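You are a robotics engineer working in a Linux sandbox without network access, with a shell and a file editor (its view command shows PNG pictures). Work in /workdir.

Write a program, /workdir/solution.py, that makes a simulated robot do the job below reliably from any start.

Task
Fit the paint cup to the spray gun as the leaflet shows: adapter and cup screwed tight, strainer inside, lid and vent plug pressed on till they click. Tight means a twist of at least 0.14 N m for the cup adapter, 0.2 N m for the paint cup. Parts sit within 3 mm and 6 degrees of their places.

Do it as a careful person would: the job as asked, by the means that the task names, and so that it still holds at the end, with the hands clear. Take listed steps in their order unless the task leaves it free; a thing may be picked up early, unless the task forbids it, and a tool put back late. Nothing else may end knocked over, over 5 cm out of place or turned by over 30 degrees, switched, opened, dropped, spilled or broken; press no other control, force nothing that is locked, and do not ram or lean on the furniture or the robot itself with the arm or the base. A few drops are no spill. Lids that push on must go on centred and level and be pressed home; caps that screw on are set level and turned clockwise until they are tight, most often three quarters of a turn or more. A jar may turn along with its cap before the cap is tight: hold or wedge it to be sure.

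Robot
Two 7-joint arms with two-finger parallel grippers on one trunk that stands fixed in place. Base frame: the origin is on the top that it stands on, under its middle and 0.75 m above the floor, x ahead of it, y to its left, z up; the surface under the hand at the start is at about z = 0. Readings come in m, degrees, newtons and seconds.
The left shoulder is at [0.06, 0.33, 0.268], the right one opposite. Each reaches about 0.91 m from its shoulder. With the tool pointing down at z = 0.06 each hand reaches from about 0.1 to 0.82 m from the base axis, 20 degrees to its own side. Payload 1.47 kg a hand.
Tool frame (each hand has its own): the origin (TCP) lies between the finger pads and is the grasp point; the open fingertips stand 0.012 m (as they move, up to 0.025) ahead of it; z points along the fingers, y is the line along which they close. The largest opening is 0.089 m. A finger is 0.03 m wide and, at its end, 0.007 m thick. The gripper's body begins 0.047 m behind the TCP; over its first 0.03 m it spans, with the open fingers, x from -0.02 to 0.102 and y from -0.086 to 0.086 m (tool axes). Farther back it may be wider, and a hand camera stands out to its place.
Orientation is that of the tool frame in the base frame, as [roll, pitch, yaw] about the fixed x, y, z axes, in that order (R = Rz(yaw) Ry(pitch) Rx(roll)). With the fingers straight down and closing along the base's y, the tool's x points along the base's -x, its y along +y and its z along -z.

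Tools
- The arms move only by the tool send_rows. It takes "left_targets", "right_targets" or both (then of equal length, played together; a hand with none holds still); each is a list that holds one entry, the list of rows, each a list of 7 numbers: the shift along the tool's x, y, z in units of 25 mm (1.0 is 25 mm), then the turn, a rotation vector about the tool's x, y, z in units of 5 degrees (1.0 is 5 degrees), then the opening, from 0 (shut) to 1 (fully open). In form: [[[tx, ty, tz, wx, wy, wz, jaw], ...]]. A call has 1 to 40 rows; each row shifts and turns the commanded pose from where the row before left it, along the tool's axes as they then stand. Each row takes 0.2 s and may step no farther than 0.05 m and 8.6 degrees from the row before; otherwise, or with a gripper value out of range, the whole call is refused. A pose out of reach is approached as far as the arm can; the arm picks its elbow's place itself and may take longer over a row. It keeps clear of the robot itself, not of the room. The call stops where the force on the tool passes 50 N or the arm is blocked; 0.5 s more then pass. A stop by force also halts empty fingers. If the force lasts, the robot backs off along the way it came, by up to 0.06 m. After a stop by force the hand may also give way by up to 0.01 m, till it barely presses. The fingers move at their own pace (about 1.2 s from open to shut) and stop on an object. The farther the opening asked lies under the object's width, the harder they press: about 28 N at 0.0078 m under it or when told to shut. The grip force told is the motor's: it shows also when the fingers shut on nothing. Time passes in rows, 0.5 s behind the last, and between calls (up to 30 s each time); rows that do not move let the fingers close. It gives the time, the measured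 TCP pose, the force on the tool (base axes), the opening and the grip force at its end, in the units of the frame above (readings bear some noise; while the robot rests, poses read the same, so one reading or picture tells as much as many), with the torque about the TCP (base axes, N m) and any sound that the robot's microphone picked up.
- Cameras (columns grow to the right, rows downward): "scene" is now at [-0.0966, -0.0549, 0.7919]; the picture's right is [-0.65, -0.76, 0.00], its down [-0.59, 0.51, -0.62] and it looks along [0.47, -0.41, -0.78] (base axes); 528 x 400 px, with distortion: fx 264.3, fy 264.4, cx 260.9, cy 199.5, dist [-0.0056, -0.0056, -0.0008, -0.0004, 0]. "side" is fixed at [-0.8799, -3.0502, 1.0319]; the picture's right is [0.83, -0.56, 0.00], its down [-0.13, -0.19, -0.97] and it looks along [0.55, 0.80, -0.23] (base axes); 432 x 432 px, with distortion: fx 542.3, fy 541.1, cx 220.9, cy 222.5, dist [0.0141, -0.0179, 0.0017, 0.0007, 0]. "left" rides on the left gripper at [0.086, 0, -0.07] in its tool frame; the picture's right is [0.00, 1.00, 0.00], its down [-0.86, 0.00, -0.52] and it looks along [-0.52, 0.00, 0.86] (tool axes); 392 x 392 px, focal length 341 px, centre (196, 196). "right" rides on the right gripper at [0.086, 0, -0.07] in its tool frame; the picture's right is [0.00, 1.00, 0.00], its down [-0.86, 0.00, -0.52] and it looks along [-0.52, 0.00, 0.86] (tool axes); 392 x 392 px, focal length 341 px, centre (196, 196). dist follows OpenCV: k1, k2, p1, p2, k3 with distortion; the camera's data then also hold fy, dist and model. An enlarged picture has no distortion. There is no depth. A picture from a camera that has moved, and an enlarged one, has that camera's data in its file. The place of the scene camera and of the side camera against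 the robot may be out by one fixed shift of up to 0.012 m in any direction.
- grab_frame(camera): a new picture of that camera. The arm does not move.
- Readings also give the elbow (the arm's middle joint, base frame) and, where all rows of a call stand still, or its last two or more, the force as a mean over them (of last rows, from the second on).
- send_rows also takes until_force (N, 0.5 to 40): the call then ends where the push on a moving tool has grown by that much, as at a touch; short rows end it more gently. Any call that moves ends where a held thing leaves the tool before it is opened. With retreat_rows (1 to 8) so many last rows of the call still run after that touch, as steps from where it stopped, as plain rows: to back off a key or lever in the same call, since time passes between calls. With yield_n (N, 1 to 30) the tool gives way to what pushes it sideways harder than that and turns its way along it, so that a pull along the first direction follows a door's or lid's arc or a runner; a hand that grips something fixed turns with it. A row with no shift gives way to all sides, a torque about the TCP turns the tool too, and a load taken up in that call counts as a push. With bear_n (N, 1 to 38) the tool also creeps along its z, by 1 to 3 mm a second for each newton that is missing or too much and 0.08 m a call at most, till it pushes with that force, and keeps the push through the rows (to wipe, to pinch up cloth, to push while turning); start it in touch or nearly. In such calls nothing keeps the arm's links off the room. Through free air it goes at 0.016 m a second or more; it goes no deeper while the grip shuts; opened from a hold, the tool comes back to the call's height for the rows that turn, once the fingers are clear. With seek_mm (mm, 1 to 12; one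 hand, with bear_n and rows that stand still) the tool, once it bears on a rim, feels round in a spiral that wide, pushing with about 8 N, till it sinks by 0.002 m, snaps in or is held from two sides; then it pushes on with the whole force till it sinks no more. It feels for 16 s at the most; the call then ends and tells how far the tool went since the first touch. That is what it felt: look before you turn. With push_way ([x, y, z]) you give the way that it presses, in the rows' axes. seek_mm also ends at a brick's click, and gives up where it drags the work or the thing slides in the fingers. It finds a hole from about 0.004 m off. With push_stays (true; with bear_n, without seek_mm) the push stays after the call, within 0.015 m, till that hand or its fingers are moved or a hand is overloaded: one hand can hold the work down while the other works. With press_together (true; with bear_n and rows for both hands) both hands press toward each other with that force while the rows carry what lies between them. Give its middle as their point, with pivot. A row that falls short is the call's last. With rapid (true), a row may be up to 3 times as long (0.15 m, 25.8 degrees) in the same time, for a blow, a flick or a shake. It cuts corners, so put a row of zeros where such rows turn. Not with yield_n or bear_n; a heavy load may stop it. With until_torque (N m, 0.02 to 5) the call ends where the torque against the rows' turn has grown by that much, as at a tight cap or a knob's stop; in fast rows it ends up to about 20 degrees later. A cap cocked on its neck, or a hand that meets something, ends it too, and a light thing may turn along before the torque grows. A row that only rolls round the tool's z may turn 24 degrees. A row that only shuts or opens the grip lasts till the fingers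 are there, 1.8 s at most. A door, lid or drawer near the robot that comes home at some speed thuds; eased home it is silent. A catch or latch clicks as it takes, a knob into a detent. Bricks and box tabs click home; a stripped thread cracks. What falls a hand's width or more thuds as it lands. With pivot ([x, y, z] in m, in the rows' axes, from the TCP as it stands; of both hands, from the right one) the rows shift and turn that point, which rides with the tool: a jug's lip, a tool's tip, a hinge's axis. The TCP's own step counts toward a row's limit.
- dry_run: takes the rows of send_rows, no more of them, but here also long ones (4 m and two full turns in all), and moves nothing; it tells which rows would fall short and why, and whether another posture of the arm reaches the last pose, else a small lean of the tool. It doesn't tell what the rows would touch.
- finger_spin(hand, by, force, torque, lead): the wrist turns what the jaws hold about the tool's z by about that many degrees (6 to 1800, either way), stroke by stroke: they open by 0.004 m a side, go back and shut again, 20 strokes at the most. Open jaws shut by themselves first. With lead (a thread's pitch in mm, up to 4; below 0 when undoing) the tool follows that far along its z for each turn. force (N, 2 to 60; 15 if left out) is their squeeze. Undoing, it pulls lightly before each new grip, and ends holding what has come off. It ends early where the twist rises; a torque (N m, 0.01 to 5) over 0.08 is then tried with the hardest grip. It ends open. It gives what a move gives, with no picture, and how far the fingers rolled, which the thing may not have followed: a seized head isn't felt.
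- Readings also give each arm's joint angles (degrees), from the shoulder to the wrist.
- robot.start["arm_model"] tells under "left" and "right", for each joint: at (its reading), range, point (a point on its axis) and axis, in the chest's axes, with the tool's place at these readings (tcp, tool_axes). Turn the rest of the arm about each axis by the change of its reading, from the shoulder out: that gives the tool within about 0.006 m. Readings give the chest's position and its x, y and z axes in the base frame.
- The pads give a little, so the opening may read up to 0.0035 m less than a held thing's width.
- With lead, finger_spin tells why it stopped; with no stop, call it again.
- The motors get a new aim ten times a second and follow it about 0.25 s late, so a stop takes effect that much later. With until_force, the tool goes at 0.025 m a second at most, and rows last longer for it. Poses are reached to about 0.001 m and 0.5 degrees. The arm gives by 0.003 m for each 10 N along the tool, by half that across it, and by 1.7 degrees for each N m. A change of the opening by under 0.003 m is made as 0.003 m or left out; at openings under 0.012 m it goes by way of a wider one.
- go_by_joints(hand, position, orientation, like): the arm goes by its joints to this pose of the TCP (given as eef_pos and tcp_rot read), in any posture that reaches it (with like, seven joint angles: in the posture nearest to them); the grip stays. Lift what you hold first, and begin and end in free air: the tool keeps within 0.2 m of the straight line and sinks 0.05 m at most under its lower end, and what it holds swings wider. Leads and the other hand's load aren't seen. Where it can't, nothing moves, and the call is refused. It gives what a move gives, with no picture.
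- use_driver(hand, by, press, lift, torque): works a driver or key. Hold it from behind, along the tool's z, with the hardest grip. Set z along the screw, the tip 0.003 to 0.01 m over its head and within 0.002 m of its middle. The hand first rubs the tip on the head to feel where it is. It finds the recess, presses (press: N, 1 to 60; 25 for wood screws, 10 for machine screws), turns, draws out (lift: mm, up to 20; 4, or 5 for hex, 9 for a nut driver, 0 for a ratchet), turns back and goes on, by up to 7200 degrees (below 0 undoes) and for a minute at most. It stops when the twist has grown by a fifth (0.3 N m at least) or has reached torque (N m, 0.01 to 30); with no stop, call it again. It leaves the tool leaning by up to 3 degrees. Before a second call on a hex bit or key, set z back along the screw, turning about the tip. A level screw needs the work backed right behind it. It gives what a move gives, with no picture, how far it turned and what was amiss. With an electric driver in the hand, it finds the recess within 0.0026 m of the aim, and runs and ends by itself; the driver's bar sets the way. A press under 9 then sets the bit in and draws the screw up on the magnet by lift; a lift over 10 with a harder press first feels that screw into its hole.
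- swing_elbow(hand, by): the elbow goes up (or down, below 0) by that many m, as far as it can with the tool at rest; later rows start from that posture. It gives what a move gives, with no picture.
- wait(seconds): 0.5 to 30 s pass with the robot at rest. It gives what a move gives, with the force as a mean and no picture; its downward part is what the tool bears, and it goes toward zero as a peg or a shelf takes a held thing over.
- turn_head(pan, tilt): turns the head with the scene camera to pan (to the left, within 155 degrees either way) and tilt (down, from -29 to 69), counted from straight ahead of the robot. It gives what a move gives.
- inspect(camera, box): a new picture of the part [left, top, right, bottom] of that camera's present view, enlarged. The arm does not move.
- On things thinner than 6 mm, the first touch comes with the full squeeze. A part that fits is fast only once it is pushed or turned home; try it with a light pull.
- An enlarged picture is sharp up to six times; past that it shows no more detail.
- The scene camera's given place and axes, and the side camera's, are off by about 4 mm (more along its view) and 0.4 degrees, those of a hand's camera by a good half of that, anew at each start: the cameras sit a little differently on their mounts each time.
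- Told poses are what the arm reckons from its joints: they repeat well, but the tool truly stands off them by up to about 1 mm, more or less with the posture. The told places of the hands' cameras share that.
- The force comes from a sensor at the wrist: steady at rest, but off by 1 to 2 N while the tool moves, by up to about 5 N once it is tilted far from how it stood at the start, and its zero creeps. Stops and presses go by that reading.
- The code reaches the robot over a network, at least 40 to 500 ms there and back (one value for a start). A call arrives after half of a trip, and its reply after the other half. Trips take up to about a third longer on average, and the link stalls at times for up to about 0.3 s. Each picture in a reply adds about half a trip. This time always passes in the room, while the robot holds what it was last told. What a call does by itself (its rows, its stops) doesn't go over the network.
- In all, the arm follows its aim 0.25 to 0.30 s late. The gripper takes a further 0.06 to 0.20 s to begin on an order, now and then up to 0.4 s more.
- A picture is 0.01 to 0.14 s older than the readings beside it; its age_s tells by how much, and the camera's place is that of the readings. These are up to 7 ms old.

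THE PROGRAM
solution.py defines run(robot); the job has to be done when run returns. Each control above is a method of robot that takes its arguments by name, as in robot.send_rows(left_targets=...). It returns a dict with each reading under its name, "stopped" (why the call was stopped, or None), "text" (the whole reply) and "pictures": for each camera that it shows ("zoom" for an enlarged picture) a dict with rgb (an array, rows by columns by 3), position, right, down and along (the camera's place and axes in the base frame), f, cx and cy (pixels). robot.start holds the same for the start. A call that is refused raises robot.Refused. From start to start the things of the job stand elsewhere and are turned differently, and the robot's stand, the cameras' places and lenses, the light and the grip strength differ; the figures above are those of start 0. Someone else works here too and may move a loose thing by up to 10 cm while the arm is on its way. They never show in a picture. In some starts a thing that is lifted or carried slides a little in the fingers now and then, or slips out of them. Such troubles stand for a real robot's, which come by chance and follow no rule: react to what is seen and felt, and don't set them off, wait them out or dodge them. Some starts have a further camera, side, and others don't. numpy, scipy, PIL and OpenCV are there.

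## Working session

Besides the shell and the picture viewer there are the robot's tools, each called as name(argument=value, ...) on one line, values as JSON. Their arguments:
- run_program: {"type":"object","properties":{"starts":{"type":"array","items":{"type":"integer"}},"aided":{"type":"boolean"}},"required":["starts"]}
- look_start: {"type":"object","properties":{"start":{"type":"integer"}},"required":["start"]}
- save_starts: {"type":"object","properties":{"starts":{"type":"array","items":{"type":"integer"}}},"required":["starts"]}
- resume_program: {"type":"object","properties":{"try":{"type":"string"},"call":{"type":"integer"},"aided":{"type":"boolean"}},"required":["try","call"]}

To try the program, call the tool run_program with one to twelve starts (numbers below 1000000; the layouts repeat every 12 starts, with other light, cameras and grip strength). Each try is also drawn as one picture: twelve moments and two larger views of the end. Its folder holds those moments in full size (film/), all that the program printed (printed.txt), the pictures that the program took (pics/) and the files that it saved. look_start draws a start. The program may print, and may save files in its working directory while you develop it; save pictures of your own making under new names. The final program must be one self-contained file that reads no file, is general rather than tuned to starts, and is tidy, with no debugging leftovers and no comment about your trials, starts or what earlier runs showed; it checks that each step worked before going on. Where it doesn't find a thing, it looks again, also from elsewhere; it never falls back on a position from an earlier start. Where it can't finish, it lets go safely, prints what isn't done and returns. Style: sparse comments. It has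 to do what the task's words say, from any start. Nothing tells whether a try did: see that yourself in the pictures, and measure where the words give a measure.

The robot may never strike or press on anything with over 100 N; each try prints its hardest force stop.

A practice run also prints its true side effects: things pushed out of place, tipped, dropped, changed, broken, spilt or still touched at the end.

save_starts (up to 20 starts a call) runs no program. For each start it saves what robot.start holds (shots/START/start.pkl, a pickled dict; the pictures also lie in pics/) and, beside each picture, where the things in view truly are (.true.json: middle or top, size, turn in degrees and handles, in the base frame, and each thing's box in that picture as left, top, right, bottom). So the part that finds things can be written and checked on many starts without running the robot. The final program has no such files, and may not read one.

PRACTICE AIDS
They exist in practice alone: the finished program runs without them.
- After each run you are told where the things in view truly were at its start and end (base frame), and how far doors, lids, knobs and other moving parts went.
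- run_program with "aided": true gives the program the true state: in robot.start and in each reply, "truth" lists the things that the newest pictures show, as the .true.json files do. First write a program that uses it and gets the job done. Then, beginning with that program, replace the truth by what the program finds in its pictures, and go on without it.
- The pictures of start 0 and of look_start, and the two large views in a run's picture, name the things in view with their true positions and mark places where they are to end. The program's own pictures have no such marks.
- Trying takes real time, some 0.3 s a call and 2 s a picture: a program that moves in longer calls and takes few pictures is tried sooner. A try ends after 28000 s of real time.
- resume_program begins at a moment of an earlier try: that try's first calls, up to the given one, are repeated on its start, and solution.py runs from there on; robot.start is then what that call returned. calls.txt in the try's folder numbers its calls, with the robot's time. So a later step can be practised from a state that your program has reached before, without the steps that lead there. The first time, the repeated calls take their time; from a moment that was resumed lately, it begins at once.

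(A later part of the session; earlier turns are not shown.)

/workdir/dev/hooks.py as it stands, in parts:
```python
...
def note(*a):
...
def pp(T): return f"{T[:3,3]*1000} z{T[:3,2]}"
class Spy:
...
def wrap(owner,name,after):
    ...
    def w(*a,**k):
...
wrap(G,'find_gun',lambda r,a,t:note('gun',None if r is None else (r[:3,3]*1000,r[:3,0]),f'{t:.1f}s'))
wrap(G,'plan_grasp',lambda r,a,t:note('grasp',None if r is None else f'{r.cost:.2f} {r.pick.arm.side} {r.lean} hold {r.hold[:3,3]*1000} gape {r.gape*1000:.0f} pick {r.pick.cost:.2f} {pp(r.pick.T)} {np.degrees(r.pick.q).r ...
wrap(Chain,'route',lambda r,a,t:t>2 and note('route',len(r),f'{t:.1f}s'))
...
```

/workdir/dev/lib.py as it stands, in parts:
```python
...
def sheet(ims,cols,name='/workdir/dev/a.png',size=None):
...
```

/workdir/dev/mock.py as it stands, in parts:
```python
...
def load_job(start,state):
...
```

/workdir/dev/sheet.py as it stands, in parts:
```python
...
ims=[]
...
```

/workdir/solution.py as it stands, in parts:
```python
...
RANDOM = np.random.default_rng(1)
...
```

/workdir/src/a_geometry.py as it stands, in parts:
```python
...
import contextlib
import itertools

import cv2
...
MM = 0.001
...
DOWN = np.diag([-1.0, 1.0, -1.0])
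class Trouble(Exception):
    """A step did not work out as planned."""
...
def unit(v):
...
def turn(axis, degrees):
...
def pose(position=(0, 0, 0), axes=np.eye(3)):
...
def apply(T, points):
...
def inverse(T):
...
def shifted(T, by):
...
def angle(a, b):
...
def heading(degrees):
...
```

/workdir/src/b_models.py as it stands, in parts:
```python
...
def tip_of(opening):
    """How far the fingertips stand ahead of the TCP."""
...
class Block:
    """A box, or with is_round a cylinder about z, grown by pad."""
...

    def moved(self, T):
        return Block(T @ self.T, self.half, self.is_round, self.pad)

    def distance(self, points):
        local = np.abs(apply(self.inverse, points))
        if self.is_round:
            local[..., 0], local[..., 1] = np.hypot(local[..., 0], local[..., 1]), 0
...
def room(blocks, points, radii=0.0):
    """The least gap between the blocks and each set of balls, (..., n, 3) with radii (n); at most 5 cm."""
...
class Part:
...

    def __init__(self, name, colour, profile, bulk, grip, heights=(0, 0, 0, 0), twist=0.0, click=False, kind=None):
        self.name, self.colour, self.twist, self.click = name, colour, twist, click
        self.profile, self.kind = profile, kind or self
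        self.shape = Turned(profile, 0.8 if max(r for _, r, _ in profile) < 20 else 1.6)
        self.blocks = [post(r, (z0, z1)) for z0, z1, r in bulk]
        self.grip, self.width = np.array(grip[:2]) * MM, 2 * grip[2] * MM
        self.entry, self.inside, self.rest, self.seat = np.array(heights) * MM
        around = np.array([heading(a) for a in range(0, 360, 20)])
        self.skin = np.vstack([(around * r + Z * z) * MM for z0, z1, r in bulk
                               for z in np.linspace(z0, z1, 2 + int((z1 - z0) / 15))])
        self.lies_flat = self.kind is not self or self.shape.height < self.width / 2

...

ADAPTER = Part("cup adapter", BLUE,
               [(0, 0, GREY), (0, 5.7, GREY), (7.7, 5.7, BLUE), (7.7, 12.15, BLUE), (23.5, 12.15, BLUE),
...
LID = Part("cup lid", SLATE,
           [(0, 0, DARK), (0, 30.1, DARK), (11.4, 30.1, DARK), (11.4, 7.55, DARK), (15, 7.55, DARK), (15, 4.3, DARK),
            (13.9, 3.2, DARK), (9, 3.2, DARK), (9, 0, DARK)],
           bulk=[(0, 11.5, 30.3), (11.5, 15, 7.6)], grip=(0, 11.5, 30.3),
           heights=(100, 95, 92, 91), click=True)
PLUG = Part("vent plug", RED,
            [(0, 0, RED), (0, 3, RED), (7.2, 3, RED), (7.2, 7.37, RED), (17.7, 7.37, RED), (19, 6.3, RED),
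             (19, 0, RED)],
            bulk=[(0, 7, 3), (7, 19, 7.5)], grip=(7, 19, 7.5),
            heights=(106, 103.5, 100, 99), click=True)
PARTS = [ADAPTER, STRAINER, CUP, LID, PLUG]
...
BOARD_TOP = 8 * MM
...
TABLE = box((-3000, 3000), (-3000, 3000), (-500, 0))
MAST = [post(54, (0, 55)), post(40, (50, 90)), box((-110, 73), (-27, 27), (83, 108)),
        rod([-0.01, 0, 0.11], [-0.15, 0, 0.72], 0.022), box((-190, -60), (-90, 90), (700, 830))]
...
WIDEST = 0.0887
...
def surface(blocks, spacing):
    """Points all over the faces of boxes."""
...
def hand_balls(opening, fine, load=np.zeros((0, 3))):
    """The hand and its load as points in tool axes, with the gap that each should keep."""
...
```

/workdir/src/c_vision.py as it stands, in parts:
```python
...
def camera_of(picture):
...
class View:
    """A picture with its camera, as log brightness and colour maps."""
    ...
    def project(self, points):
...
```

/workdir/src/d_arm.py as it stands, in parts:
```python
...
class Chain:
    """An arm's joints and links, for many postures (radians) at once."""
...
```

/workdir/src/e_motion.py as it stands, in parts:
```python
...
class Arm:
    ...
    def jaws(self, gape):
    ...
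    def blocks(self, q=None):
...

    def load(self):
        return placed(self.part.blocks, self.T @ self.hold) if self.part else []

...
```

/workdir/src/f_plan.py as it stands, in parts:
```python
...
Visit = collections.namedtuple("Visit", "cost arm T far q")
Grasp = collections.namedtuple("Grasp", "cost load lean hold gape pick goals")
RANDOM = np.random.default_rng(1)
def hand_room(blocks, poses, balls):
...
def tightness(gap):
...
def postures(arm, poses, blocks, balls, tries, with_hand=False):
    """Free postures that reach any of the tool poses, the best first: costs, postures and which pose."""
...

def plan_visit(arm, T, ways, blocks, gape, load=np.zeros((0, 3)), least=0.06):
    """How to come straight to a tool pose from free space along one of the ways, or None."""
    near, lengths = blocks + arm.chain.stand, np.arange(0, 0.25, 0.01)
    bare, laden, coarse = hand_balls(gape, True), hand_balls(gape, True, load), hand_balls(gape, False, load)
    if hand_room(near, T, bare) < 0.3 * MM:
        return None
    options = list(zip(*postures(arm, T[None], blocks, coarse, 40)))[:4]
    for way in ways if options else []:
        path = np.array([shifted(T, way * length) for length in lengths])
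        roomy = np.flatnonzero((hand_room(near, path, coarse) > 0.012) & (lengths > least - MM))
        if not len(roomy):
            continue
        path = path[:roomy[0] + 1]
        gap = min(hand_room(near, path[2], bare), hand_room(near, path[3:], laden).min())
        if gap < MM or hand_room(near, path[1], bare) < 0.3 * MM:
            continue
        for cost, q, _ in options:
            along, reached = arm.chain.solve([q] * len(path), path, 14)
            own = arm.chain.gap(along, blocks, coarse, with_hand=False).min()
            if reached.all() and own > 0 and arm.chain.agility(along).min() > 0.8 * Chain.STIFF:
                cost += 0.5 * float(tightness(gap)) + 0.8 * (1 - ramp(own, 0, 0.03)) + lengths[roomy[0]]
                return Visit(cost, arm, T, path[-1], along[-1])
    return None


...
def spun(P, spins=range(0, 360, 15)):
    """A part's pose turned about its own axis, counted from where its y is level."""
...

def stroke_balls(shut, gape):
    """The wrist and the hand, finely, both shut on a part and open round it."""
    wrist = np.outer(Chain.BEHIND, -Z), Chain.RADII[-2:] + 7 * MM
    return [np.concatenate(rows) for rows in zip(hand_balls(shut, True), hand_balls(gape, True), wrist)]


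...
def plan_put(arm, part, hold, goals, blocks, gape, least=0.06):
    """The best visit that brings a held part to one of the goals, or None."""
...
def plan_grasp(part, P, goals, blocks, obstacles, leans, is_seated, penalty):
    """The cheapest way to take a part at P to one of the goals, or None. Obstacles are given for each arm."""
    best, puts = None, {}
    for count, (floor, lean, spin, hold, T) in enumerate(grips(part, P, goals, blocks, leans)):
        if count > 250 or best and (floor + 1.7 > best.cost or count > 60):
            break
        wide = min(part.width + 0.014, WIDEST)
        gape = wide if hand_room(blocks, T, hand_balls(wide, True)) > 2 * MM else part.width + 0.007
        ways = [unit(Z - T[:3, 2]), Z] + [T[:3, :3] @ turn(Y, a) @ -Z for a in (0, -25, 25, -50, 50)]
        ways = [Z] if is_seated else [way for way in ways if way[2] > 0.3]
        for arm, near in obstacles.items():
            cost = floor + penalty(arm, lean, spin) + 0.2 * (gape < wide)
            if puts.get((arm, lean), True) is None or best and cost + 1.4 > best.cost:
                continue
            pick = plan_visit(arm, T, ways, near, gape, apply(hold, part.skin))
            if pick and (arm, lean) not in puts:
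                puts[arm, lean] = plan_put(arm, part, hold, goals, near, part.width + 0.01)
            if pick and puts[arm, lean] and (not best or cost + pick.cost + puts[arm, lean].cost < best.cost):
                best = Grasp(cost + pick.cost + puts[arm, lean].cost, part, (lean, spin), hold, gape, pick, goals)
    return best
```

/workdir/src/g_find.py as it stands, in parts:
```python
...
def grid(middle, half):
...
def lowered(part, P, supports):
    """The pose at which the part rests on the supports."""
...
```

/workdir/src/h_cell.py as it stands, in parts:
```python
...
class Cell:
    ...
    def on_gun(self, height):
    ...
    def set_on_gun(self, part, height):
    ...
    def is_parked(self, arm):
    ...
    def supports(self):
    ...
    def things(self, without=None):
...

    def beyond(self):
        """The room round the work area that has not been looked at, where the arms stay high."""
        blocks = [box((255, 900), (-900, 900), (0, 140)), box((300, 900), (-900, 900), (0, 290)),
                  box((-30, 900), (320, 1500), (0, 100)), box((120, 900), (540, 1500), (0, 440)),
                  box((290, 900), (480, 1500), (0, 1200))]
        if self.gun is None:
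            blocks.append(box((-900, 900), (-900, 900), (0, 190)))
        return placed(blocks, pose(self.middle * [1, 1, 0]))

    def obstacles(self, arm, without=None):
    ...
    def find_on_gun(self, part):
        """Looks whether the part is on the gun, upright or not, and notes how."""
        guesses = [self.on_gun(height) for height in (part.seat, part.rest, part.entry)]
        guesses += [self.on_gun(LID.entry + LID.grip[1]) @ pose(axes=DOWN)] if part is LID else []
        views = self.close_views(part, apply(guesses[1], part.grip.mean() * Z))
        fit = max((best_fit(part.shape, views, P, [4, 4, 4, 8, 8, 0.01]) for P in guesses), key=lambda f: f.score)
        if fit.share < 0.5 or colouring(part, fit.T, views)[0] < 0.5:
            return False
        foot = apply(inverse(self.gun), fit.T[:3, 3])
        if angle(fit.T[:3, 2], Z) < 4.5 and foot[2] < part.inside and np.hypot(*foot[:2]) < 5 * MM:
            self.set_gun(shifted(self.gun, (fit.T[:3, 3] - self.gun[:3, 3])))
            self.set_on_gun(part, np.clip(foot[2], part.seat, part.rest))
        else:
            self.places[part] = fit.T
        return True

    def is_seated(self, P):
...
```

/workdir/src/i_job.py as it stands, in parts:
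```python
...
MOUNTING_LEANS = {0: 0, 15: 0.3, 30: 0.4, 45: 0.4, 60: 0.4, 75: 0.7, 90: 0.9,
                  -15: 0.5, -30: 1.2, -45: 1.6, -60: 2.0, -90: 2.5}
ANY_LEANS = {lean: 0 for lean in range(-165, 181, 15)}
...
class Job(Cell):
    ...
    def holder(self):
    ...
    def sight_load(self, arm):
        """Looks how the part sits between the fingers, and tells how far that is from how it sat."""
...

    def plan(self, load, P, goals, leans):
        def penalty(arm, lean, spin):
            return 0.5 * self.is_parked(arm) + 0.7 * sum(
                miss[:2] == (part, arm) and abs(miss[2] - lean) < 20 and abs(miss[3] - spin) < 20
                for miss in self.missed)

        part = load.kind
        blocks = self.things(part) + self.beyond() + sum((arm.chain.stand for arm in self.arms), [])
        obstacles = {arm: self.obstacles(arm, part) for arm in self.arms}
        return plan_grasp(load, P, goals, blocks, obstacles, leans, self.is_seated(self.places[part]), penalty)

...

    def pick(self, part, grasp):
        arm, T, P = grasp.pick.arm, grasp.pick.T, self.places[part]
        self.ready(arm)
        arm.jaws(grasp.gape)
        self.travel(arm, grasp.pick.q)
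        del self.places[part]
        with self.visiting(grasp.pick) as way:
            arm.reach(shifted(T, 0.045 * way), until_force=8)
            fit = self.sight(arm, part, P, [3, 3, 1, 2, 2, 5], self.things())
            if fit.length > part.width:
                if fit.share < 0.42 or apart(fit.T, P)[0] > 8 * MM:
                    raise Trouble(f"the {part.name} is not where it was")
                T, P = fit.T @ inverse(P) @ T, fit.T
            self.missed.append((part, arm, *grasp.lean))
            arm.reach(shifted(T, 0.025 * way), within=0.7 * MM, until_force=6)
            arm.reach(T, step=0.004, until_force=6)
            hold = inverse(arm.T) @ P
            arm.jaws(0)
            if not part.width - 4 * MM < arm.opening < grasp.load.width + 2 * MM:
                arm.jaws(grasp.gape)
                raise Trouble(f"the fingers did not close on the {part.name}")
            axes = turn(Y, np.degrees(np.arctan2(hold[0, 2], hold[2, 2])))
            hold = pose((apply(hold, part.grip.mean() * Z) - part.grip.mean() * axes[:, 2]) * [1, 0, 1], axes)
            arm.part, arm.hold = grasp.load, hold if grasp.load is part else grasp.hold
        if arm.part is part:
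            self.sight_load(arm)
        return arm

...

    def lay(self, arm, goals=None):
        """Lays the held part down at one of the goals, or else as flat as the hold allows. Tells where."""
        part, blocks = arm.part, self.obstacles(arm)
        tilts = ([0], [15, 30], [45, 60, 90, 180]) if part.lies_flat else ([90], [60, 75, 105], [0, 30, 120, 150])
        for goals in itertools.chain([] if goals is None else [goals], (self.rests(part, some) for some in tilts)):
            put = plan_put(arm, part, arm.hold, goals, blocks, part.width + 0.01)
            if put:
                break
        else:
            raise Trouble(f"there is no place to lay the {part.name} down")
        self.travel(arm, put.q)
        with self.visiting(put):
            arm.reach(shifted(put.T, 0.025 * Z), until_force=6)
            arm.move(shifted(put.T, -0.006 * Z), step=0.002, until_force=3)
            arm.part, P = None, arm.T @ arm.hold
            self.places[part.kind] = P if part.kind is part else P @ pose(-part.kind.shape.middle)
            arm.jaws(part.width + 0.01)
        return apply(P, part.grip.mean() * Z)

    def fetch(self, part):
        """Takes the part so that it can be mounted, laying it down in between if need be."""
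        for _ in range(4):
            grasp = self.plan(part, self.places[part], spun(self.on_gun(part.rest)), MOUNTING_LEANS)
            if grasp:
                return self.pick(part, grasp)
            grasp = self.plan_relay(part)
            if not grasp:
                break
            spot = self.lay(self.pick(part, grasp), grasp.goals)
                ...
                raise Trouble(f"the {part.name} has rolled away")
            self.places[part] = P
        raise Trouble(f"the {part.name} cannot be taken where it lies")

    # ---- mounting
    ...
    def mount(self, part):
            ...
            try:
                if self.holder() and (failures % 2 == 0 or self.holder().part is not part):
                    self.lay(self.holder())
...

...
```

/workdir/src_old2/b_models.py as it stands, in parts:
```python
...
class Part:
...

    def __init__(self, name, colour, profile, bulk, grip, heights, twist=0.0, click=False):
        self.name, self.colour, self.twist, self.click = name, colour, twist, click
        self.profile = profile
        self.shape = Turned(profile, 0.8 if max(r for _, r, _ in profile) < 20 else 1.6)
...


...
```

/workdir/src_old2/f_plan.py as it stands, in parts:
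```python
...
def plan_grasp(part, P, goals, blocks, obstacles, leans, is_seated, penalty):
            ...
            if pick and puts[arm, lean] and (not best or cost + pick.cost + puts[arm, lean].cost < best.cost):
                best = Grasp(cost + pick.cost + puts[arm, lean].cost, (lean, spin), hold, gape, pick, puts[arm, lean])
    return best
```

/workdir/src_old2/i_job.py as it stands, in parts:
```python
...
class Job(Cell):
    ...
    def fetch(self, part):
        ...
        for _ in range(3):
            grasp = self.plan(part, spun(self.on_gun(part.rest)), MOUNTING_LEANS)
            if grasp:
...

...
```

```bash
cd /workdir && cat > dev/t17.py <<'E'
exec(open('/workdir/dev/mock.py').read())
job=load_job(10,'runs/019_start10/s103.pkl')
for p in PARTS[:4]: job.fitted.append(p); job.set_on_gun(p,p.seat)
P=job.places[PLUG]; blocks=job.things(PLUG)+sum((a.chain.stand for a in job.arms),[])
pts=apply(P,PLUG.shape.rings[:,:3]); c=apply(P,PLUG.grip.mean()*Z); res=[]
for yaw in range(0,360,10):
    y=turn(Z,yaw)@Y; w=pts@y; mid=c+y*((w.max()+w.min())/2-c@y); gape=np.ptp(w)+.006
    balls=stroke_balls(PLUG.width,gape); Ts=[];K=[]
    for tilt in range(-60,61,10):
        R=turn(Z,yaw)@turn(Y,tilt)@DOWN
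        for x in (-12,-6,0,6,12):
            for depth in (1,3,6):
                Ts.append(pose(mid-R@np.array([x*MM,0,tip_of(PLUG.width)-depth*MM]),R));K.append((yaw,tilt,x,depth,round(gape*1000)))
    g=hand_room(blocks,np.array(Ts),balls); k=g.argmax()
    worst=min(range(len(blocks)),key=lambda i:hand_room([blocks[i]],Ts[k],balls))
    print(K[k],round(g[k]*1000,1),'back',-Ts[k][:3,2],'block',blocks[worst].T[:3,3]*1000)
E
python dev/t17.py; ls runs/019_start10/pics | head -12
```

```text
(0, 0, 12, 1, 26) -10.0 back [-0. -0.  1.] block [-80.   0. 415.]
(10, 0, 6, 1, 27) -9.0 back [-0. -0.  1.] block [-18.5   0.   95.5]
(20, 0, -6, 1, 27) -9.7 back [-0. -0.  1.] block [-18.5   0.   95.5]
(30, 60, -6, 6, 27) -6.4 back [0.75 0.43 0.5 ] block [179.91   7.99 149.  ]
(40, 60, -12, 1, 26) -2.8 back [0.66 0.56 0.5 ] block [ 83.82 -19.41  11.95]
(50, 60, -6, 3, 25) -3.5 back [0.56 0.66 0.5 ] block [148.87 -69.98  -7.05]
(60, 60, -6, 1, 27) -4.6 back [0.43 0.75 0.5 ] block [ 83.82 -19.41  11.95]
(70, 60, -6, 1, 27) -4.6 back [0.3  0.81 0.5 ] block [ 83.82 -19.41  11.95]
(80, -40, 12, 1, 27) -2.2 back [-0.11 -0.63  0.77] block [ 83.82 -19.41  11.95]
(90, -30, 12, 3, 26) -1.8 back [-0.   -0.5   0.87] block [-18.5   0.   95.5]
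(100, -10, -12, 3, 25) -1.7 back [ 0.03 -0.17  0.98] block [179.76 -69.01 106.5 ]
(110, 0, -12, 1, 24) -5.0 back [-0. -0.  1.] block [-18.5   0.   95.5]
(120, 0, -12, 6, 23) -5.7 back [-0. -0.  1.] block [179.81 -45.01 272.75]
(130, 10, 6, 6, 22) -11.1 back [-0.11  0.13  0.98] block [-18.5   0.   95.5]
(140, 0, 12, 1, 21) -11.0 back [-0. -0.  1.] block [ 179.7  -104.51   78.  ]
(150, 0, 0, 6, 23) -12.3 back [-0. -0.  1.] block [ 179.7  -104.51   78.  ]
(160, 0, 6, 1, 24) -9.3 back [-0. -0.  1.] block [179.76 -69.01 106.5 ]
(170, 0, 6, 1, 24) -9.7 back [-0. -0.  1.] block [-18.5   0.   95.5]
(180, 0, 6, 1, 26) -9.7 back [-0. -0.  1.] block [-18.5   0.   95.5]
(190, 0, 12, 1, 27) -10.6 back [-0. -0.  1.] block [179.88  -7.01 149.  ]
(200, 0, 0, 1, 27) -11.3 back [-0. -0.  1.] block [179.88  -7.01 149.  ]
(210, 0, -12, 1, 27) -11.3 back [-0. -0.  1.] block [179.88  -7.01 149.  ]
(220, -40, -6, 1, 26) -8.6 back [0.49 0.41 0.77] block [179.88  -7.01 149.  ]
(230, -30, -12, 1, 25) -8.6 back [0.32 0.38 0.87] block [179.88  -7.01 149.  ]
(240, 50, -12, 1, 27) -7.6 back [-0.38 -0.66  0.64] block [ 0.  0. 70.]
(250, 40, -12, 1, 27) -4.8 back [-0.22 -0.6   0.77] block [-18.5   0.   95.5]
(260, 50, -12, 1, 27) -2.0 back [-0.13 -0.75  0.64] block [ 83.82 -19.41  11.95]
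(270, 30, -12, 3, 26) -1.8 back [-0.   -0.5   0.87] block [-18.5   0.   95.5]
(280, 10, 12, 3, 25) -1.7 back [ 0.03 -0.17  0.98] block [179.76 -69.01 106.5 ]
(290, 0, 12, 1, 24) -8.7 back [-0. -0.  1.] block [-18.5   0.   95.5]
(300, 0, 12, 1, 23) -8.7 back [-0. -0.  1.] block [-18.5   0.   95.5]
(310, 0, 0, 1, 22) -8.7 back [-0. -0.  1.] block [-18.5   0.   95.5]
(320, 0, 0, 1, 21) -8.7 back [-0. -0.  1.] block [-18.5   0.   95.5]
(330, 0, 12, 1, 23) -11.2 back [-0. -0.  1.] block [-80.   0. 415.]
(340, 0, 12, 1, 24) -13.4 back [-0. -0.  1.] block [-80.   0. 415.]
(350, 0, 12, 1, 24) -13.2 back [-0. -0.  1.] block [-80.   0. 415.]
000_left.json
000_left.png
000_right.json
000_right.png
000_scene.json
000_scene.png
000_side.json
000_side.png
011_zoom.json
011_zoom.png
014_zoom.json
014_zoom.png
```

```bash
cd /workdir && ls runs/019_start10/pics/*.png | tr '\n' ' ' | sed 's#runs/019_start10/pics/##g'; ls runs/005_start0 runs/005_start0/pics | head -40 | tr '\n' ' '; python dev/sheet.py 019_start10 pics/022_right.png pics/027_right.png pics/032_right.png 5 2>&1 | tail -1
```

```text
000_left.png 000_right.png 000_scene.png 000_side.png 011_zoom.png 014_zoom.png 018_zoom.png 019_zoom.png 020_right.png 026_right.png 032_right.png 038_right.png 044_zoom.png 051_zoom.png 062_zoom.png 072_zoom.png 078_zoom.png 083_zoom.png 095_zoom.png 111_zoom.png 118_zoom.png 124_zoom.png 134_zoom.png 145_right.png 150_right.png 155_right.png 162_zoom.png 169_zoom.png 177_zoom.png 185_zoom.png 205_zoom.png 208_zoom.png 212_zoom.png 213_zoom.png 214_left.png 217_left.png 221_left.png 227_left.png 231_left.png 235_left.png 241_left.png runs/005_start0: calls.txt film film.png log.txt out.pkl pics printed.txt solution.py  runs/005_start0/pics: 000_left.json 000_left.png 000_right.json 000_right.png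 000_scene.json 000_scene.png 000_side.json 000_side.png 008_zoom.json 008_zoom.png 009_zoom.json 009_zoom.png 013_zoom.json 013_zoom.png 017_zoom.json 017_zoom.png 020_zoom.json 020_zoom.png 021_zoom.json 021_zoom.png 022_zoom.json 022_zoom.png 027_zoom.json 027_zoom.png 031_zoom.json 031_zoom.png 035_zoom.json 035_zoom.png 038_zoom.json IndexError: list index out of range
```

```bash
cd /workdir && cat > dev/t18.py <<'E'
exec(open('/workdir/dev/mock.py').read())
job=load_job(10,'runs/019_start10/s103.pkl'); ims=[]
for n in ('026_right','032_right','221_left'):
    j=json.load(open(f'runs/019_start10/pics/{n}.json')); im=cv2.imread(f'runs/019_start10/pics/{n}.png')
    if not ims: print(j)
    c=j.get('camera',j); pic=dict(rgb=im[:,:,::-1],f=341,cx=196,cy=196); v=View(pic,camera_of(c))
    im=cv2.resize((255*(im/255.)**.7).astype('u1'),None,fx=2,fy=2,interpolation=cv2.INTER_CUBIC)
    for u in v.project(surface([MAST[2]],.01))[0]: cv2.circle(im,(int(u[0]*2),int(u[1]*2)),1,(0,255,0),-1)
    ims.append(im)
sheet(ims,3,size=600)
E
python dev/t18.py
```

```text
{'position': [0.1314, -0.1385, 0.528], 'right': [-0.9595, -0.2817, -0.0023], 'down': [-0.2817, 0.9595, 0.0006], 'along': [0.002, 0.0013, -1.0], 'f': 341.0, 'cx': 196.0, 'cy': 196.0, 'age_s': 0.039}
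```

View /workdir/dev/a.png

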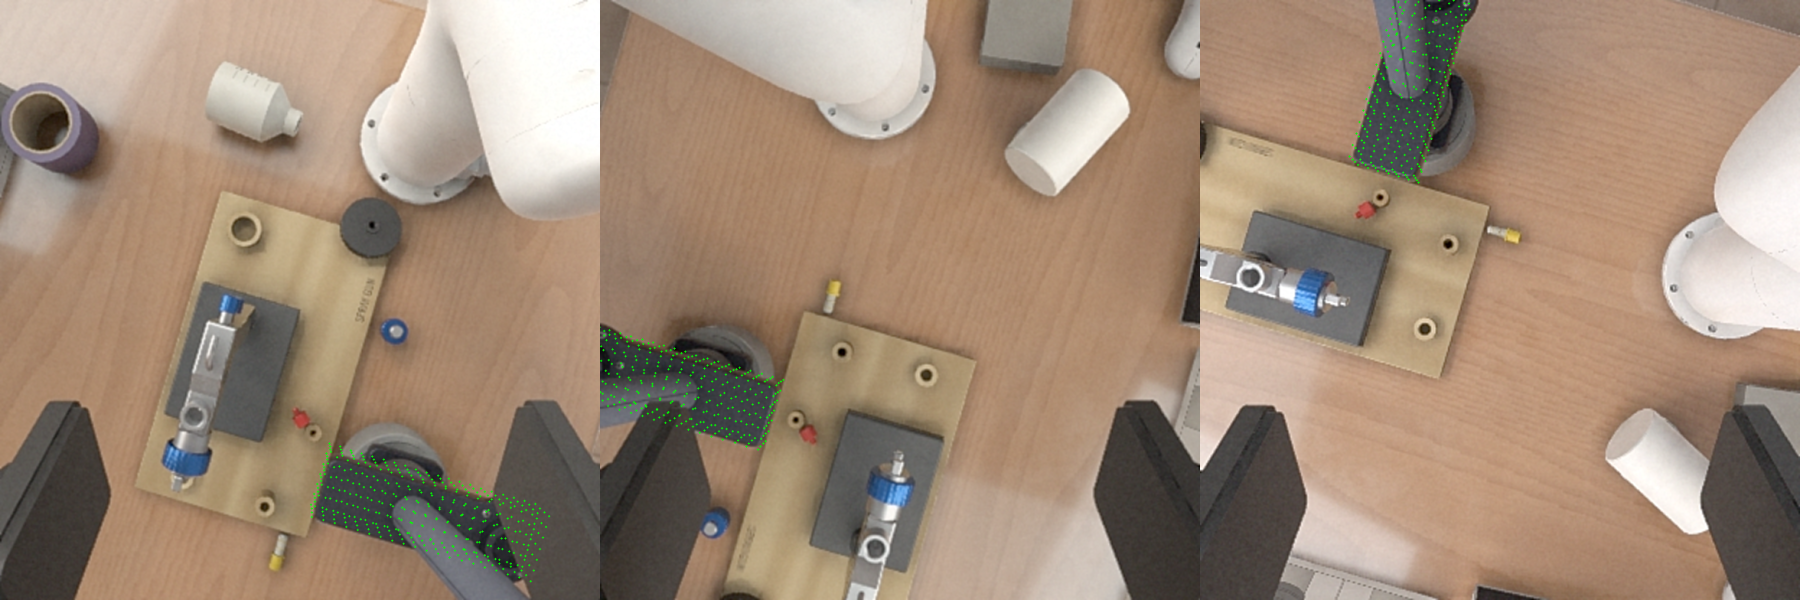

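```bash
cd /workdir && cat > dev/t17.py <<'E'
exec(open('/workdir/dev/mock.py').read())
job=load_job(10,'runs/019_start10/s103.pkl')
for p in PARTS[:4]: job.fitted.append(p); job.set_on_gun(p,p.seat)
P=job.places[PLUG]; blocks=job.things(PLUG)+sum((a.chain.stand for a in job.arms),[])
pts=apply(P,PLUG.shape.rings[:,:3]); c=apply(P,PLUG.grip.mean()*Z)
B={g:stroke_balls(PLUG.width,g*MM) for g in range(19,30)}
def f(v):
    yaw,tilt,roll,x,depth=v
    R=turn(Z,yaw)@turn(X,roll)@turn(Y,tilt)@DOWN; y=R[:,1]; w=pts@y; mid=c+y*((w.max()+w.min())/2-c@y); g=int(np.ptp(w)*1000+5.5)
    T=pose(mid-R@np.array([x*MM,0,tip_of(PLUG.width)-depth*MM]),R)
    return float(hand_room(blocks,T,B[g]))*1000,T,g
lo=np.array([-999,-70,-25,-12,2]);hi=np.array([999,70,25,12,8])
for v in ([40,60,0,-10,2],[80,-40,0,10,2],[90,-30,0,10,3],[100,-10,0,-10,3],[260,50,0,-10,2],[270,30,0,-10,2],[280,10,0,10,3],[60,55,0,0,2]):
    v=np.array(v,float); b=f(v)[0]
    for k in range(500):
        u=np.clip(v+RANDOM.normal(0,1,5)*[6,6,5,4,1.5]*RANDOM.uniform(.1,1),lo,hi); s=f(u)[0]
        if s>b: v,b=u,s
    _,T,g=f(v); out=[]
    for arm in job.arms:
        vis=plan_visit(arm,T,[unit(Z - T[:3, 2]), Z] + [T[:3, :3] @ turn(Y, a) @ -Z for a in (0, -25, 25, -50, 50)],job.obstacles(arm,PLUG),g*MM)
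        out.append((len(postures(arm,T[None],job.obstacles(arm,PLUG),hand_balls(g*MM,False),60)[0]),vis and round(vis.cost,2)))
    print(v.round(),round(b,1),g,'back',-T[:3,2],out)
E
time python dev/t17.py
```

```text
[ 36.  59.  -1. -12.   2.] -2.4 25 back [0.69 0.51 0.51] [(12, None), (11, None)]
[ 84. -39.   2.   9.   2.] -1.1 26 back [-0.04 -0.63  0.78] [(5, None), (17, None)]
[ 94. -32.   0.  12.   2.] -0.5 25 back [ 0.04 -0.52  0.85] [(2, None), (5, None)]
[117.  -4.  -6. -12.   2.] 1.2 22 back [-0.06 -0.1   0.99] [(24, None), (13, None)]
[265.  50.  -1.  -9.   2.] -0.7 26 back [-0.05 -0.76  0.64] [(0, None), (13, None)]
[270.  39.   2. -11.   2.] -0.7 25 back [-0.02 -0.64  0.77] [(3, None), (8, None)]
[281.  10.   1.  12.   2.] -0.8 24 back [ 0.02 -0.18  0.98] [(26, None), (4, None)]
[34. 56. -1. -7.  2.] -2.1 26 back [0.68 0.47 0.56] [(16, None), (14, None)]
real	0m12.441s
user	0m12.367s
sys	0m0.184s
```

```bash
cd /workdir && python - <<'E'
def sub(f,a,b):
    s=open(f).read(); assert s.count(a)==1,(f,a,s.count(a)); open(f,'w').write(s.replace(a,b))
def cut(f,a,b,new):
    s=open(f).read(); i=s.index(a); j=s.index(b,i); open(f,'w').write(s[:i]+new+s[j:])
sub('src/b_models.py','heights=(0, 0, 0, 0), twist=0.0, click=False, kind=None):','heights, twist=0.0, click=False):')
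sub('src/b_models.py','self.profile, self.kind = profile, kind or self','self.profile = profile')
cut('src/b_models.py','        self.lies_flat','ADAPTER = Part','\n\n')
sub('src/b_models.py','''    def moved(self, T):
        return Block(T @ self.T, self.half, self.is_round, self.pad)
''','''    def moved(self, T):
        return Block(T @ self.T, self.half, self.is_round, self.pad)

    def grown(self, by):
        return Block(self.T, self.half, self.is_round, self.pad + by)
''')
sub('src/f_plan.py','"cost load lean hold gape pick goals"','"cost lean hold gape pick goals"')
sub('src/f_plan.py','.cost, part, (lean, spin), hold','.cost, (lean, spin), hold')
sub('src/f_plan.py','''        ways = [unit(Z - T[:3, 2]), Z] + [T[:3, :3] @ turn(Y, a) @ -Z for a in (0, -25, 25, -50, 50)]
        ways = [Z] if is_seated else [way for way in ways if way[2] > 0.3]
''','''        ways = [Z] if is_seated else ways_out(T)
''')
sub('src/f_plan.py','''def plan_visit(''','''def ways_out(T):
    ways = [unit(Z - T[:3, 2]), Z] + [T[:3, :3] @ turn(Y, a) @ -Z for a in (0, -25, 25, -50, 50)]
    return [way for way in ways if way[2] > 0.3]


def plan_visit(''')
sub('src/f_plan.py','''def stroke_balls(''','''@functools.lru_cache(maxsize=None)
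def stroke_balls(''')
sub('src/a_geometry.py','import itertools\n','import functools\nimport itertools\n')
s=open('src/f_plan.py').read().rstrip()+'''


def any_grip(part, P, blocks, choice):
    """The room, tool pose and gape of a grip from any side. The choice is three angles and two shifts in mm."""
    axes = Rotation.from_euler("ZXY", choice[:3], degrees=True).as_matrix() @ DOWN
    centre = apply(P, part.grip.mean() * Z)
    points = (apply(P, part.shape.rings[:, :3]) - centre) @ axes
    low, high = points[:, 1].min(), points[:, 1].max()
    gape = np.ceil((high - low) / MM + 5) * MM
    origin = np.array([choice[3] * MM, (low + high) / 2, choice[4] * MM - tip_of(high - low)])
    touches = np.array([points[np.abs(points[:, 1] - end) < 0.7 * MM].mean(0) for end in (low, high)]) - origin
    on_pads = min(0.014 - np.abs(touches[:, 0]).max(), tip_of(high - low) - MM - touches[:, 2].max())
    T = pose(centre + axes @ origin, axes)
    return min(hand_room(blocks, T, stroke_balls(part.width, min(gape, WIDEST))), on_pads, WIDEST - gape), T, gape


def plan_rescue(part, P, goals, blocks, obstacles, penalty):
    """A way to get a part out of a tight place with any grip at all, or None."""
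    def slimmed(some):
        return [block.grown(-2.5 * MM) if block.T[2, 3] > 0.04 else block for block in some]

    blocks, P, grasps = slimmed(blocks), spun(P, [0])[0], []
    limit = np.array([360, 20, 65, 14, 12])
    choices = sorted(RANDOM.uniform(-1, 1, (400, 5)) * [180, 5, 60, 10, 2] + [0, 0, 0, 0, 5],
                     key=lambda choice: -any_grip(part, P, blocks, choice)[0])
    for choice in choices[:14]:
        gap, T, gape = any_grip(part, P, blocks, choice)
        for size in np.geomspace(1.5, 0.2, 200):
            other = np.clip(choice + size * RANDOM.normal(0, [6, 4, 6, 3, 1.5]), -limit, limit)
            found = any_grip(part, P, blocks, other)
            if found[0] > gap:
                choice, (gap, T, gape) = other, found
        hold, lean = inverse(T) @ P, (choice[2], choice[0])
        for arm, near in obstacles.items() if gap > 0 else ():
            pick = plan_visit(arm, T, ways_out(T), slimmed(near), gape, apply(hold, part.skin))
            if pick:
                grasps.append(Grasp(tightness(gap) + pick.cost + penalty(arm, *lean), lean, hold, gape, pick, goals))
    return next((grasp for grasp in sorted(grasps, key=lambda grasp: grasp.cost)
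                 if plan_put(grasp.pick.arm, part, grasp.hold, goals, obstacles[grasp.pick.arm], grasp.gape)), None)


'''
open('src/f_plan.py','w').write(s)
cut('src/i_job.py','    def plan(self, load','    def pick(self','''    def plan(self, part, goals, leans=None):
        """A way to take the part to one of the goals, at one of the leans or else anyhow; or None."""
        def penalty(arm, lean, spin):
            return 0.5 * self.is_parked(arm) + 0.7 * sum(
                miss[:2] == (part, arm) and abs(miss[2] - lean) < 20 and abs(miss[3] - spin) < 20
                for miss in self.missed)

        P, blocks = self.places[part], self.things(part) + self.beyond() + self.stands()
        obstacles = {arm: self.obstacles(arm, part) for arm in self.arms}
        if leans is None:
            return plan_rescue(part, P, goals, blocks, obstacles, penalty)
        return plan_grasp(part, P, goals, blocks, obstacles, leans, self.is_seated(P), penalty)

    def plan_relay(self, part):
        """A way to move the part to where it can be taken better, or None. The lid is turned over via the cup."""
        on_cup = spun(self.on_gun(LID.entry + LID.grip[1]) @ pose(axes=DOWN))
        grasp = part is LID and self.places[part][2, 2] < -0.5 and self.plan(part, on_cup, ANY_LEANS)
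        goals = self.rests(part, [0 if self.places[part][2, 2] > -0.5 else 180] if part is LID else [90])
        return grasp or self.plan(part, goals, ANY_LEANS) or self.plan(part, goals)

''')
sub('src/h_cell.py','''    def beyond(self):''','''    def stands(self):
        return [block for arm in self.arms for block in arm.chain.stand]

    def beyond(self):''')
cut('src/i_job.py','            if not part.width - 4 * MM','    def lay(self','''            if not part.width - 4 * MM < arm.opening < grasp.gape - 3 * MM:
                arm.jaws(grasp.gape)
                raise Trouble(f"the fingers did not close on the {part.name}")
            arm.part, arm.hold = part, grasp.hold
            if not arm.is_askew():
                axes = turn(Y, np.degrees(np.arctan2(hold[0, 2], hold[2, 2])))
                arm.hold = pose((apply(hold, part.grip.mean() * Z) - part.grip.mean() * axes[:, 2]) * [1, 0, 1], axes)
        if not arm.is_askew():
            self.sight_load(arm)
        return arm

    def rests(self, part, tilts):
        """Poses at these tilts on the board, where a hand has most room to take the part again from above."""
        points = grid(np.zeros(3), 0.12)[::8, ::8][:, ::2].reshape(-1, 3) * [1.05, 0.5, 0]
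        points = apply(self.board, points)
        blocks = [block for block in self.things(part) + self.stands() if block.T[2, 3] > BOARD_TOP]
        hand, radii = hand_balls(part.width + 0.014, False)
        hand, radii = np.vstack([hand, np.outer(Chain.BEHIND, -Z)]), np.append(radii, Chain.RADII[-2:])
        found = []
        for tilt, yaw in itertools.product(tilts, range(0, 360, 30)):
            axes = turn(Z, yaw) @ turn(Y, tilt)
            P = lowered(part, pose(0.1 * Z - axes @ part.shape.middle, axes), [TABLE])
            above = (hand - 0.012 * Z) @ (turn(Z, yaw + 180) @ DOWN).T + (part.width / 4 + 0.012) * Z
            gaps = np.minimum(room(blocks, points[:, None] + above, radii),
                              2 * room(blocks, points[:, None] + apply(P, part.skin)) - 0.01)
            best = np.argmax(gaps - 0.02 * np.linalg.norm(points - self.middle, axis=1))
            found.append((gaps[best], shifted(P, points[best])))
        least = min(sorted(gap for gap, _ in found)[-4], 0.012)
        return np.vstack([spun(P, (0, 180)) if 0 < angle(P[:3, 2], Z) < 179 else [P]
                          for gap, P in found if gap >= least])

''')
s=open('src/i_job.py').read()
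s=s.replace("np.vstack([spun(P, (0, 180)) if 0 < angle(P[:3, 2], Z) < 179 else [P]\n                          for gap, P in found if gap >= least])","np.array([P @ pose(axes=turn(Z, spin)) for gap, P in found if gap >= least for spin in (0, 180)])")
s=s.replace("if part.lies_flat else","if part is LID else")
s=s.replace('''            self.places[part.kind] = P if part.kind is part else P @ pose(-part.kind.shape.middle)
            arm.jaws(part.width + 0.01)
''','''            self.places[part] = P
            arm.jaws(gape)
''')
s=s.replace("part, blocks = arm.part, self.obstacles(arm)\n        tilts","part, blocks, gape = arm.part, self.obstacles(arm), round(arm.opening + 0.01, 3)\n        tilts")
s=s.replace("put = plan_put(arm, part, arm.hold, goals, blocks, part.width + 0.01)\n            if put:","put = plan_put(arm, part, arm.hold, goals, blocks, gape)\n            if put:")
s=s.replace("self.plan(part, self.places[part], spun(","self.plan(part, spun(")
s=s.replace("self.holder().part is not part)","self.holder().is_askew())")
open('src/i_job.py','w').write(s)
sub('src/e_motion.py','''    def load(self):''','''    def is_askew(self):
        return abs(self.hold[1, 2]) > 0.1

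    def load(self):''')
s=open('dev/hooks.py').read().replace(" stub {r.load.kind is not r.load}","")
s+='''wrap(G,'plan_rescue',lambda r,a,t:note('rescue',r and (round(r.cost,2),r.pick.arm.side,r.lean,r.gape,pp(r.pick.T)),f'{t:.1f}s'))
'''
open('dev/hooks.py','w').write(s)
E
cat > dev/t13.py <<'E'
exec(open('/workdir/dev/mock.py').read())
def d(r): return r and f'{r.cost:.2f} {r.pick.arm.side} {"SKEW " if abs(r.hold[1,2])>.1 else ""}lean {r.lean[0]:.0f} spin {r.lean[1]:.0f} hold {r.hold[:3,3]*1000} gape {r.gape*1000:.0f} pick {r.pick.cost:.2f} tilt {angle(r.pick.T[:3,2],-Z):.0f}'
def fetch(job,part,verbose=True):
    for k in range(4):
        t=time.time(); g=job.plan(part,spun(job.on_gun(part.rest)),MOUNTING_LEANS)
        if verbose: print(part.name[-7:],round(angle(job.places[part][:3,2],Z)),d(g),f'{time.time()-t:.1f}s')
        if g: return k,g.cost
        t=time.time(); g=job.plan_relay(part)
        if verbose: print('   relay',d(g),f'{time.time()-t:.1f}s')
        if not g: return None
        P=job.places.pop(part); put=plan_put(g.pick.arm,part,g.hold,g.goals,job.obstacles(g.pick.arm),g.gape)
        job.places[part]=put.T@g.hold if put else P
        if verbose: print('   to',(inverse(job.board)@job.places[part])[:3,3]*1000)
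if __name__=='__main__':
 for f in sys.argv[2:]:
  for run in sorted(glob.glob(f'runs/{f}*')):
    n=int(run.split('start')[1]); st=sorted(glob.glob(run+'/s*.pkl'),key=lambda s:int(s.split('/s')[-1][:-4]))[0]
    job=load_job(n,st); print('==',run)
    for k,part in enumerate(PARTS):
        if part not in job.places: print('missing',part.name); continue
        if str(k) in sys.argv[1]: fetch(job,part)
        job.fitted.append(part); job.set_on_gun(part,part.seat)
E
python dev/t13.py 04 019_start1 019_start4
```

```text
== runs/019_start1
adapter 90 2.91 left lean 75 spin 180 hold [-9.85  0.   22.54] gape 39 pick 0.31 tilt 15 0.5s
nt plug 90 None 0.3s
   relay 3.35 right SKEW lean 7 spin -111 hold [ 2.9   5.61 22.99] gape 23 pick 2.53 tilt 7 12.2s
   to [117.53 -55.71   7.33]
nt plug 90 7.85 right lean 90 spin 190 hold [-24.2    0.    22.48] gape 22 pick 3.06 tilt 10 0.6s
== runs/019_start10
adapter 180 None 0.1s
   relay 5.87 right lean -120 spin 180 hold [13.86  0.   14.39] gape 32 pick 0.51 tilt 60 1.1s
   to [ 75.86 -74.12  12.15]
adapter 90 3.03 left lean 90 spin 180 hold [-24.4    0.    18.39] gape 39 pick 0.36 tilt 0 0.5s
nt plug 90 None 0.1s
   relay None 8.8s
== runs/019_start4
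adapter 90 3.21 right lean 90 spin 180 hold [-27.2    0.    16.39] gape 39 pick 0.50 tilt 0 0.4s
nt plug 90 None 0.4s
   relay 2.33 left SKEW lean 0 spin -75 hold [-11.72   9.17  21.23] gape 27 pick 1.57 tilt 2 11.8s
   to [ 11.83 -61.88   7.32]
nt plug 90 None 0.7s
   relay 3.10 right SKEW lean -0 spin -36 hold [-13.39   4.84  21.34] gape 23 pick 2.37 tilt 0 14.8s
   to [117.77 -55.26   7.33]
nt plug 90 6.03 right lean 90 spin 170 hold [-24.2    0.    22.48] gape 22 pick 1.36 tilt 10 0.5s
```

```bash
cd /workdir && python - <<'E'
def cut(f,a,b,new):
    s=open(f).read(); i=s.index(a); j=s.index(b,i); open(f,'w').write(s[:i]+new+s[j:])
cut('src/i_job.py','    def rests(self','    def lay(self','''    def rests(self, part, tilts):
        """Poses at these tilts on the board, where a hand has most room to take the part again from above."""
        def away(blocks, points):
            return np.min([block.distance(points) for block in blocks], 0)

        points = apply(self.board, grid(np.zeros(3), 0.13)[::4, ::4].reshape(-1, 3) * [1, 0.5, 0])
        low = [block for block in self.things(part) if block.T[2, 3] > BOARD_TOP]
        tall = [block for block in low if block.T[2, 3] > 0.04] + [block.grown(0.06) for block in self.stands()]
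        cramped = np.maximum(np.hypot(part.shape.height, part.width) / 2 + 0.018 - away(low, points + 5 * MM * Z), 0)
        free = np.minimum(away(tall, points + 0.1 * Z), away(tall, points + 0.25 * Z)) - 4 * cramped
        poses, best = [], free.max()
        while free.max() > best - 0.03:
            spot = points[free.argmax()]
            free[np.linalg.norm(points - spot, axis=1) < 0.09] = -1
            yaws = sorted(range(0, 360, 30), key=lambda yaw: -away(tall, spot + 0.09 * heading(yaw) + 0.1 * Z))
            for tilt, yaw, spin in itertools.product(tilts, yaws[:12 if part is LID else 8], (0, 180)):
                axes = turn(Z, yaw) @ turn(Y, tilt) @ turn(Z, spin)
                poses.append(lowered(part, pose(spot + 0.07 * Z - axes @ part.shape.middle, axes), self.supports()))
        return np.array(poses)

''')
E
cat > dev/t17.py <<'E'
exec(open('/workdir/dev/mock.py').read())
job=load_job(10,'runs/019_start10/s103.pkl')
for p in PARTS[:4]: job.fitted.append(p); job.set_on_gun(p,p.seat)
_pv=plan_visit
def plan_visit(arm,T,ways,blocks,gape,load=np.zeros((0,3)),least=.06):
    r=_pv(arm,T,ways,blocks,gape,load,least)
    if len(ways)>1:
        near=blocks+arm.chain.stand; bare=hand_balls(gape,True); lad=hand_balls(gape,True,load)
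        print(arm.side,-T[:3,2],gape,round(float(hand_room(near,T,bare))*1000,1),len(postures(arm,T[None],blocks,hand_balls(gape,False,load),40)[0]),r and r.cost,
          [np.round([hand_room(near,shifted(T,w*.01),bare)*1000,hand_room(near,shifted(T,w*.02),bare)*1000,hand_room(near,np.array([shifted(T,w*l) for l in np.arange(.03,.16,.01)]),lad).min()*1000]).astype(int).tolist() for w in ways])
    return r
print(job.plan(PLUG,job.rests(PLUG,[90])) is not None)
E
python dev/t17.py
```

```text
right [-0.07 -0.68  0.73] 0.027 0.6 0 None [[1, 1, 1], [1, 1, -1], [1, 1, 2], [0, -1, -7], [2, 3, -34], [0, -2, -19]]
left [-0.07 -0.68  0.73] 0.027 0.6 6 None [[1, 1, 1], [1, 1, -1], [1, 1, -13], [0, -1, -7], [2, 3, -31], [0, -2, -19]]
right [-0.01 -0.59  0.81] 0.026000000000000002 0.1 1 None [[0, 0, 0], [0, 0, -11], [0, 0, 0], [0, 0, -26], [0, 0, 0], [0, 0, -14]]
left [-0.01 -0.59  0.81] 0.026000000000000002 0.1 14 None [[0, 0, 0], [0, 0, -11], [0, 0, 0], [0, 0, -23], [0, 0, 0], [0, 0, -14]]
right [ 0.03 -0.43  0.9 ] 0.026000000000000002 0.2 1 None [[2, -5, -5], [2, -4, -18], [-1, -5, -6], [-4, -5, -6], [2, -5, -20], [-2, -3, -9]]
left [ 0.03 -0.43  0.9 ] 0.026000000000000002 0.2 4 None [[2, -5, -5], [2, -4, -18], [-1, -5, -6], [-4, -5, -6], [2, -5, -20], [-2, -3, -9]]
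False
```

```bash
cd /workdir && ls runs/005_start0/pics/*.png | wc -l; cat runs/005_start0/log.txt | head -20 | cut -c1-200; python - <<'E'
import cv2,glob,numpy as np
fs=sorted(glob.glob('/workdir/runs/005_start0/pics/*zoom.png'))
ims=[]
for f in fs[:15]:
    im=cv2.imread(f); im=cv2.resize((255*(im/255.)**.6).astype('u1'),(320,320),interpolation=cv2.INTER_AREA); cv2.putText(im,f[-12:-9],(4,16),0,.6,(0,0,255),1); ims.append(im)
ims+=[ims[0]*0]*(-len(ims)%5)
cv2.imwrite('/workdir/dev/a.png',np.vstack([np.hstack(ims[i:i+5]) for i in range(0,len(ims),5)]))
E
sed -n 1,40p runs/005_start0/solution.py | cut -c1-170
```

```text
16
asked [-45.64  -41.412  24.451 121.798  74.768 114.697  82.658] got [-41.6, -40.3, 22.8, 121.9, 73.2, 112.2, 83.3] [ 0.  0. -0.] 5.2 None time: 5.2
left_eef_pos: [0.3499, 0.0992, 0.3997]
left_tcp_rot: [179.9, 0.0, -179.9]
left_ft_force: [0.1, -0.1, -0.2]
left_torque: [0.01, 0.01, 0.0]
left_opening: 0.0887
left_grasp_force: 0.0
left_join
{'stopped': None, 'text': "left hand would fall short: row 2 (row 2: the arm would meet the robot's body; short by 0.554 m and 0.0 degrees; no clear posture reaches the last pose from here; it does wi
exec(open('/workdir/dev/base.py').read()); exec(open('/workdir/dev/kin.py').read())
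np.set_printoptions(precision=3,suppress=True,linewidth=160)
def look_at(cam,target,up):
    a=np.array(target,float)-cam; a/=np.linalg.norm(a)
    r=np.cross(a,up); r/=np.linalg.norm(r); d=np.cross(a,r)
    Cm=np.array([[0,1,0],[-0.8563,0,-0.5165],[-0.5165,0,0.8563]]).T
    R=np.array([r,d,a]).T@Cm.T
    R=Rot.from_matrix(R).as_matrix()
    return np.array(cam)-R@[0.086,0,-0.07],R
def run(robot):
    log=open('log.txt','w')
    A = Arm(robot, 'right'); L = Arm(robot, 'left')
    ch={s:Chain(robot.start,s) for s in ('left','right')}
    rng=np.random.default_rng(0)
    def goto(a,p,R):
        c=ch[a.side]; q0=np.radians(a.q)
        q,ok=c.ik(q0+rng.normal(0,0.5,(60,7)),p,R)
        q=q[ok]; q=q[np.argmin(np.abs(q-q0).sum(1))]
        r=robot.go_by_joints(hand=a.side,position=[float(v) for v in p],orientation=[float(v) for v in Rot.from_matrix(R).as_euler('xyz',degrees=True)],like=[float(v) for
        a.take(r); print('asked',np.degrees(q),'got',a.q,a.p-p,r['time'],r['stopped'],r['text'][:200],file=log,flush=True)
    out=[]
    L.move([0.35,0.10,0.40],DOWN)
    A.move([0.38,-0.42,0.42])
    goto(A,*look_at(np.array([0.35,-0.22,0.46]),[0.35,0.1,0.46],[0,0,-1]))
    def snap(name,boxes):
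        for b in boxes:
            r=robot.inspect(camera='right',box=b); out.append((name,r))
    for yaw in (0,90):
        L.move([0.35,0.10,0.40],Rz(-yaw)@DOWN)
        for jaw in (1,0.65,0.28,0.0):
            L.move(L.p,L.R,jaw); robot.wait(seconds=1)
            snap((yaw,jaw),[[66,40,326,300]]+([[146,80,246,180]] if yaw==0 and jaw in(0,1) else []))
        snap((yaw,'all'),[[0,0,392,392]])
    print(robot.dry_run(left_targets=[[[1,0,0,0,0,0,1],[30,0,0,0,0,0,1]]]),file=log)
    pickle.dump(out,open('out.pkl','wb'))
```

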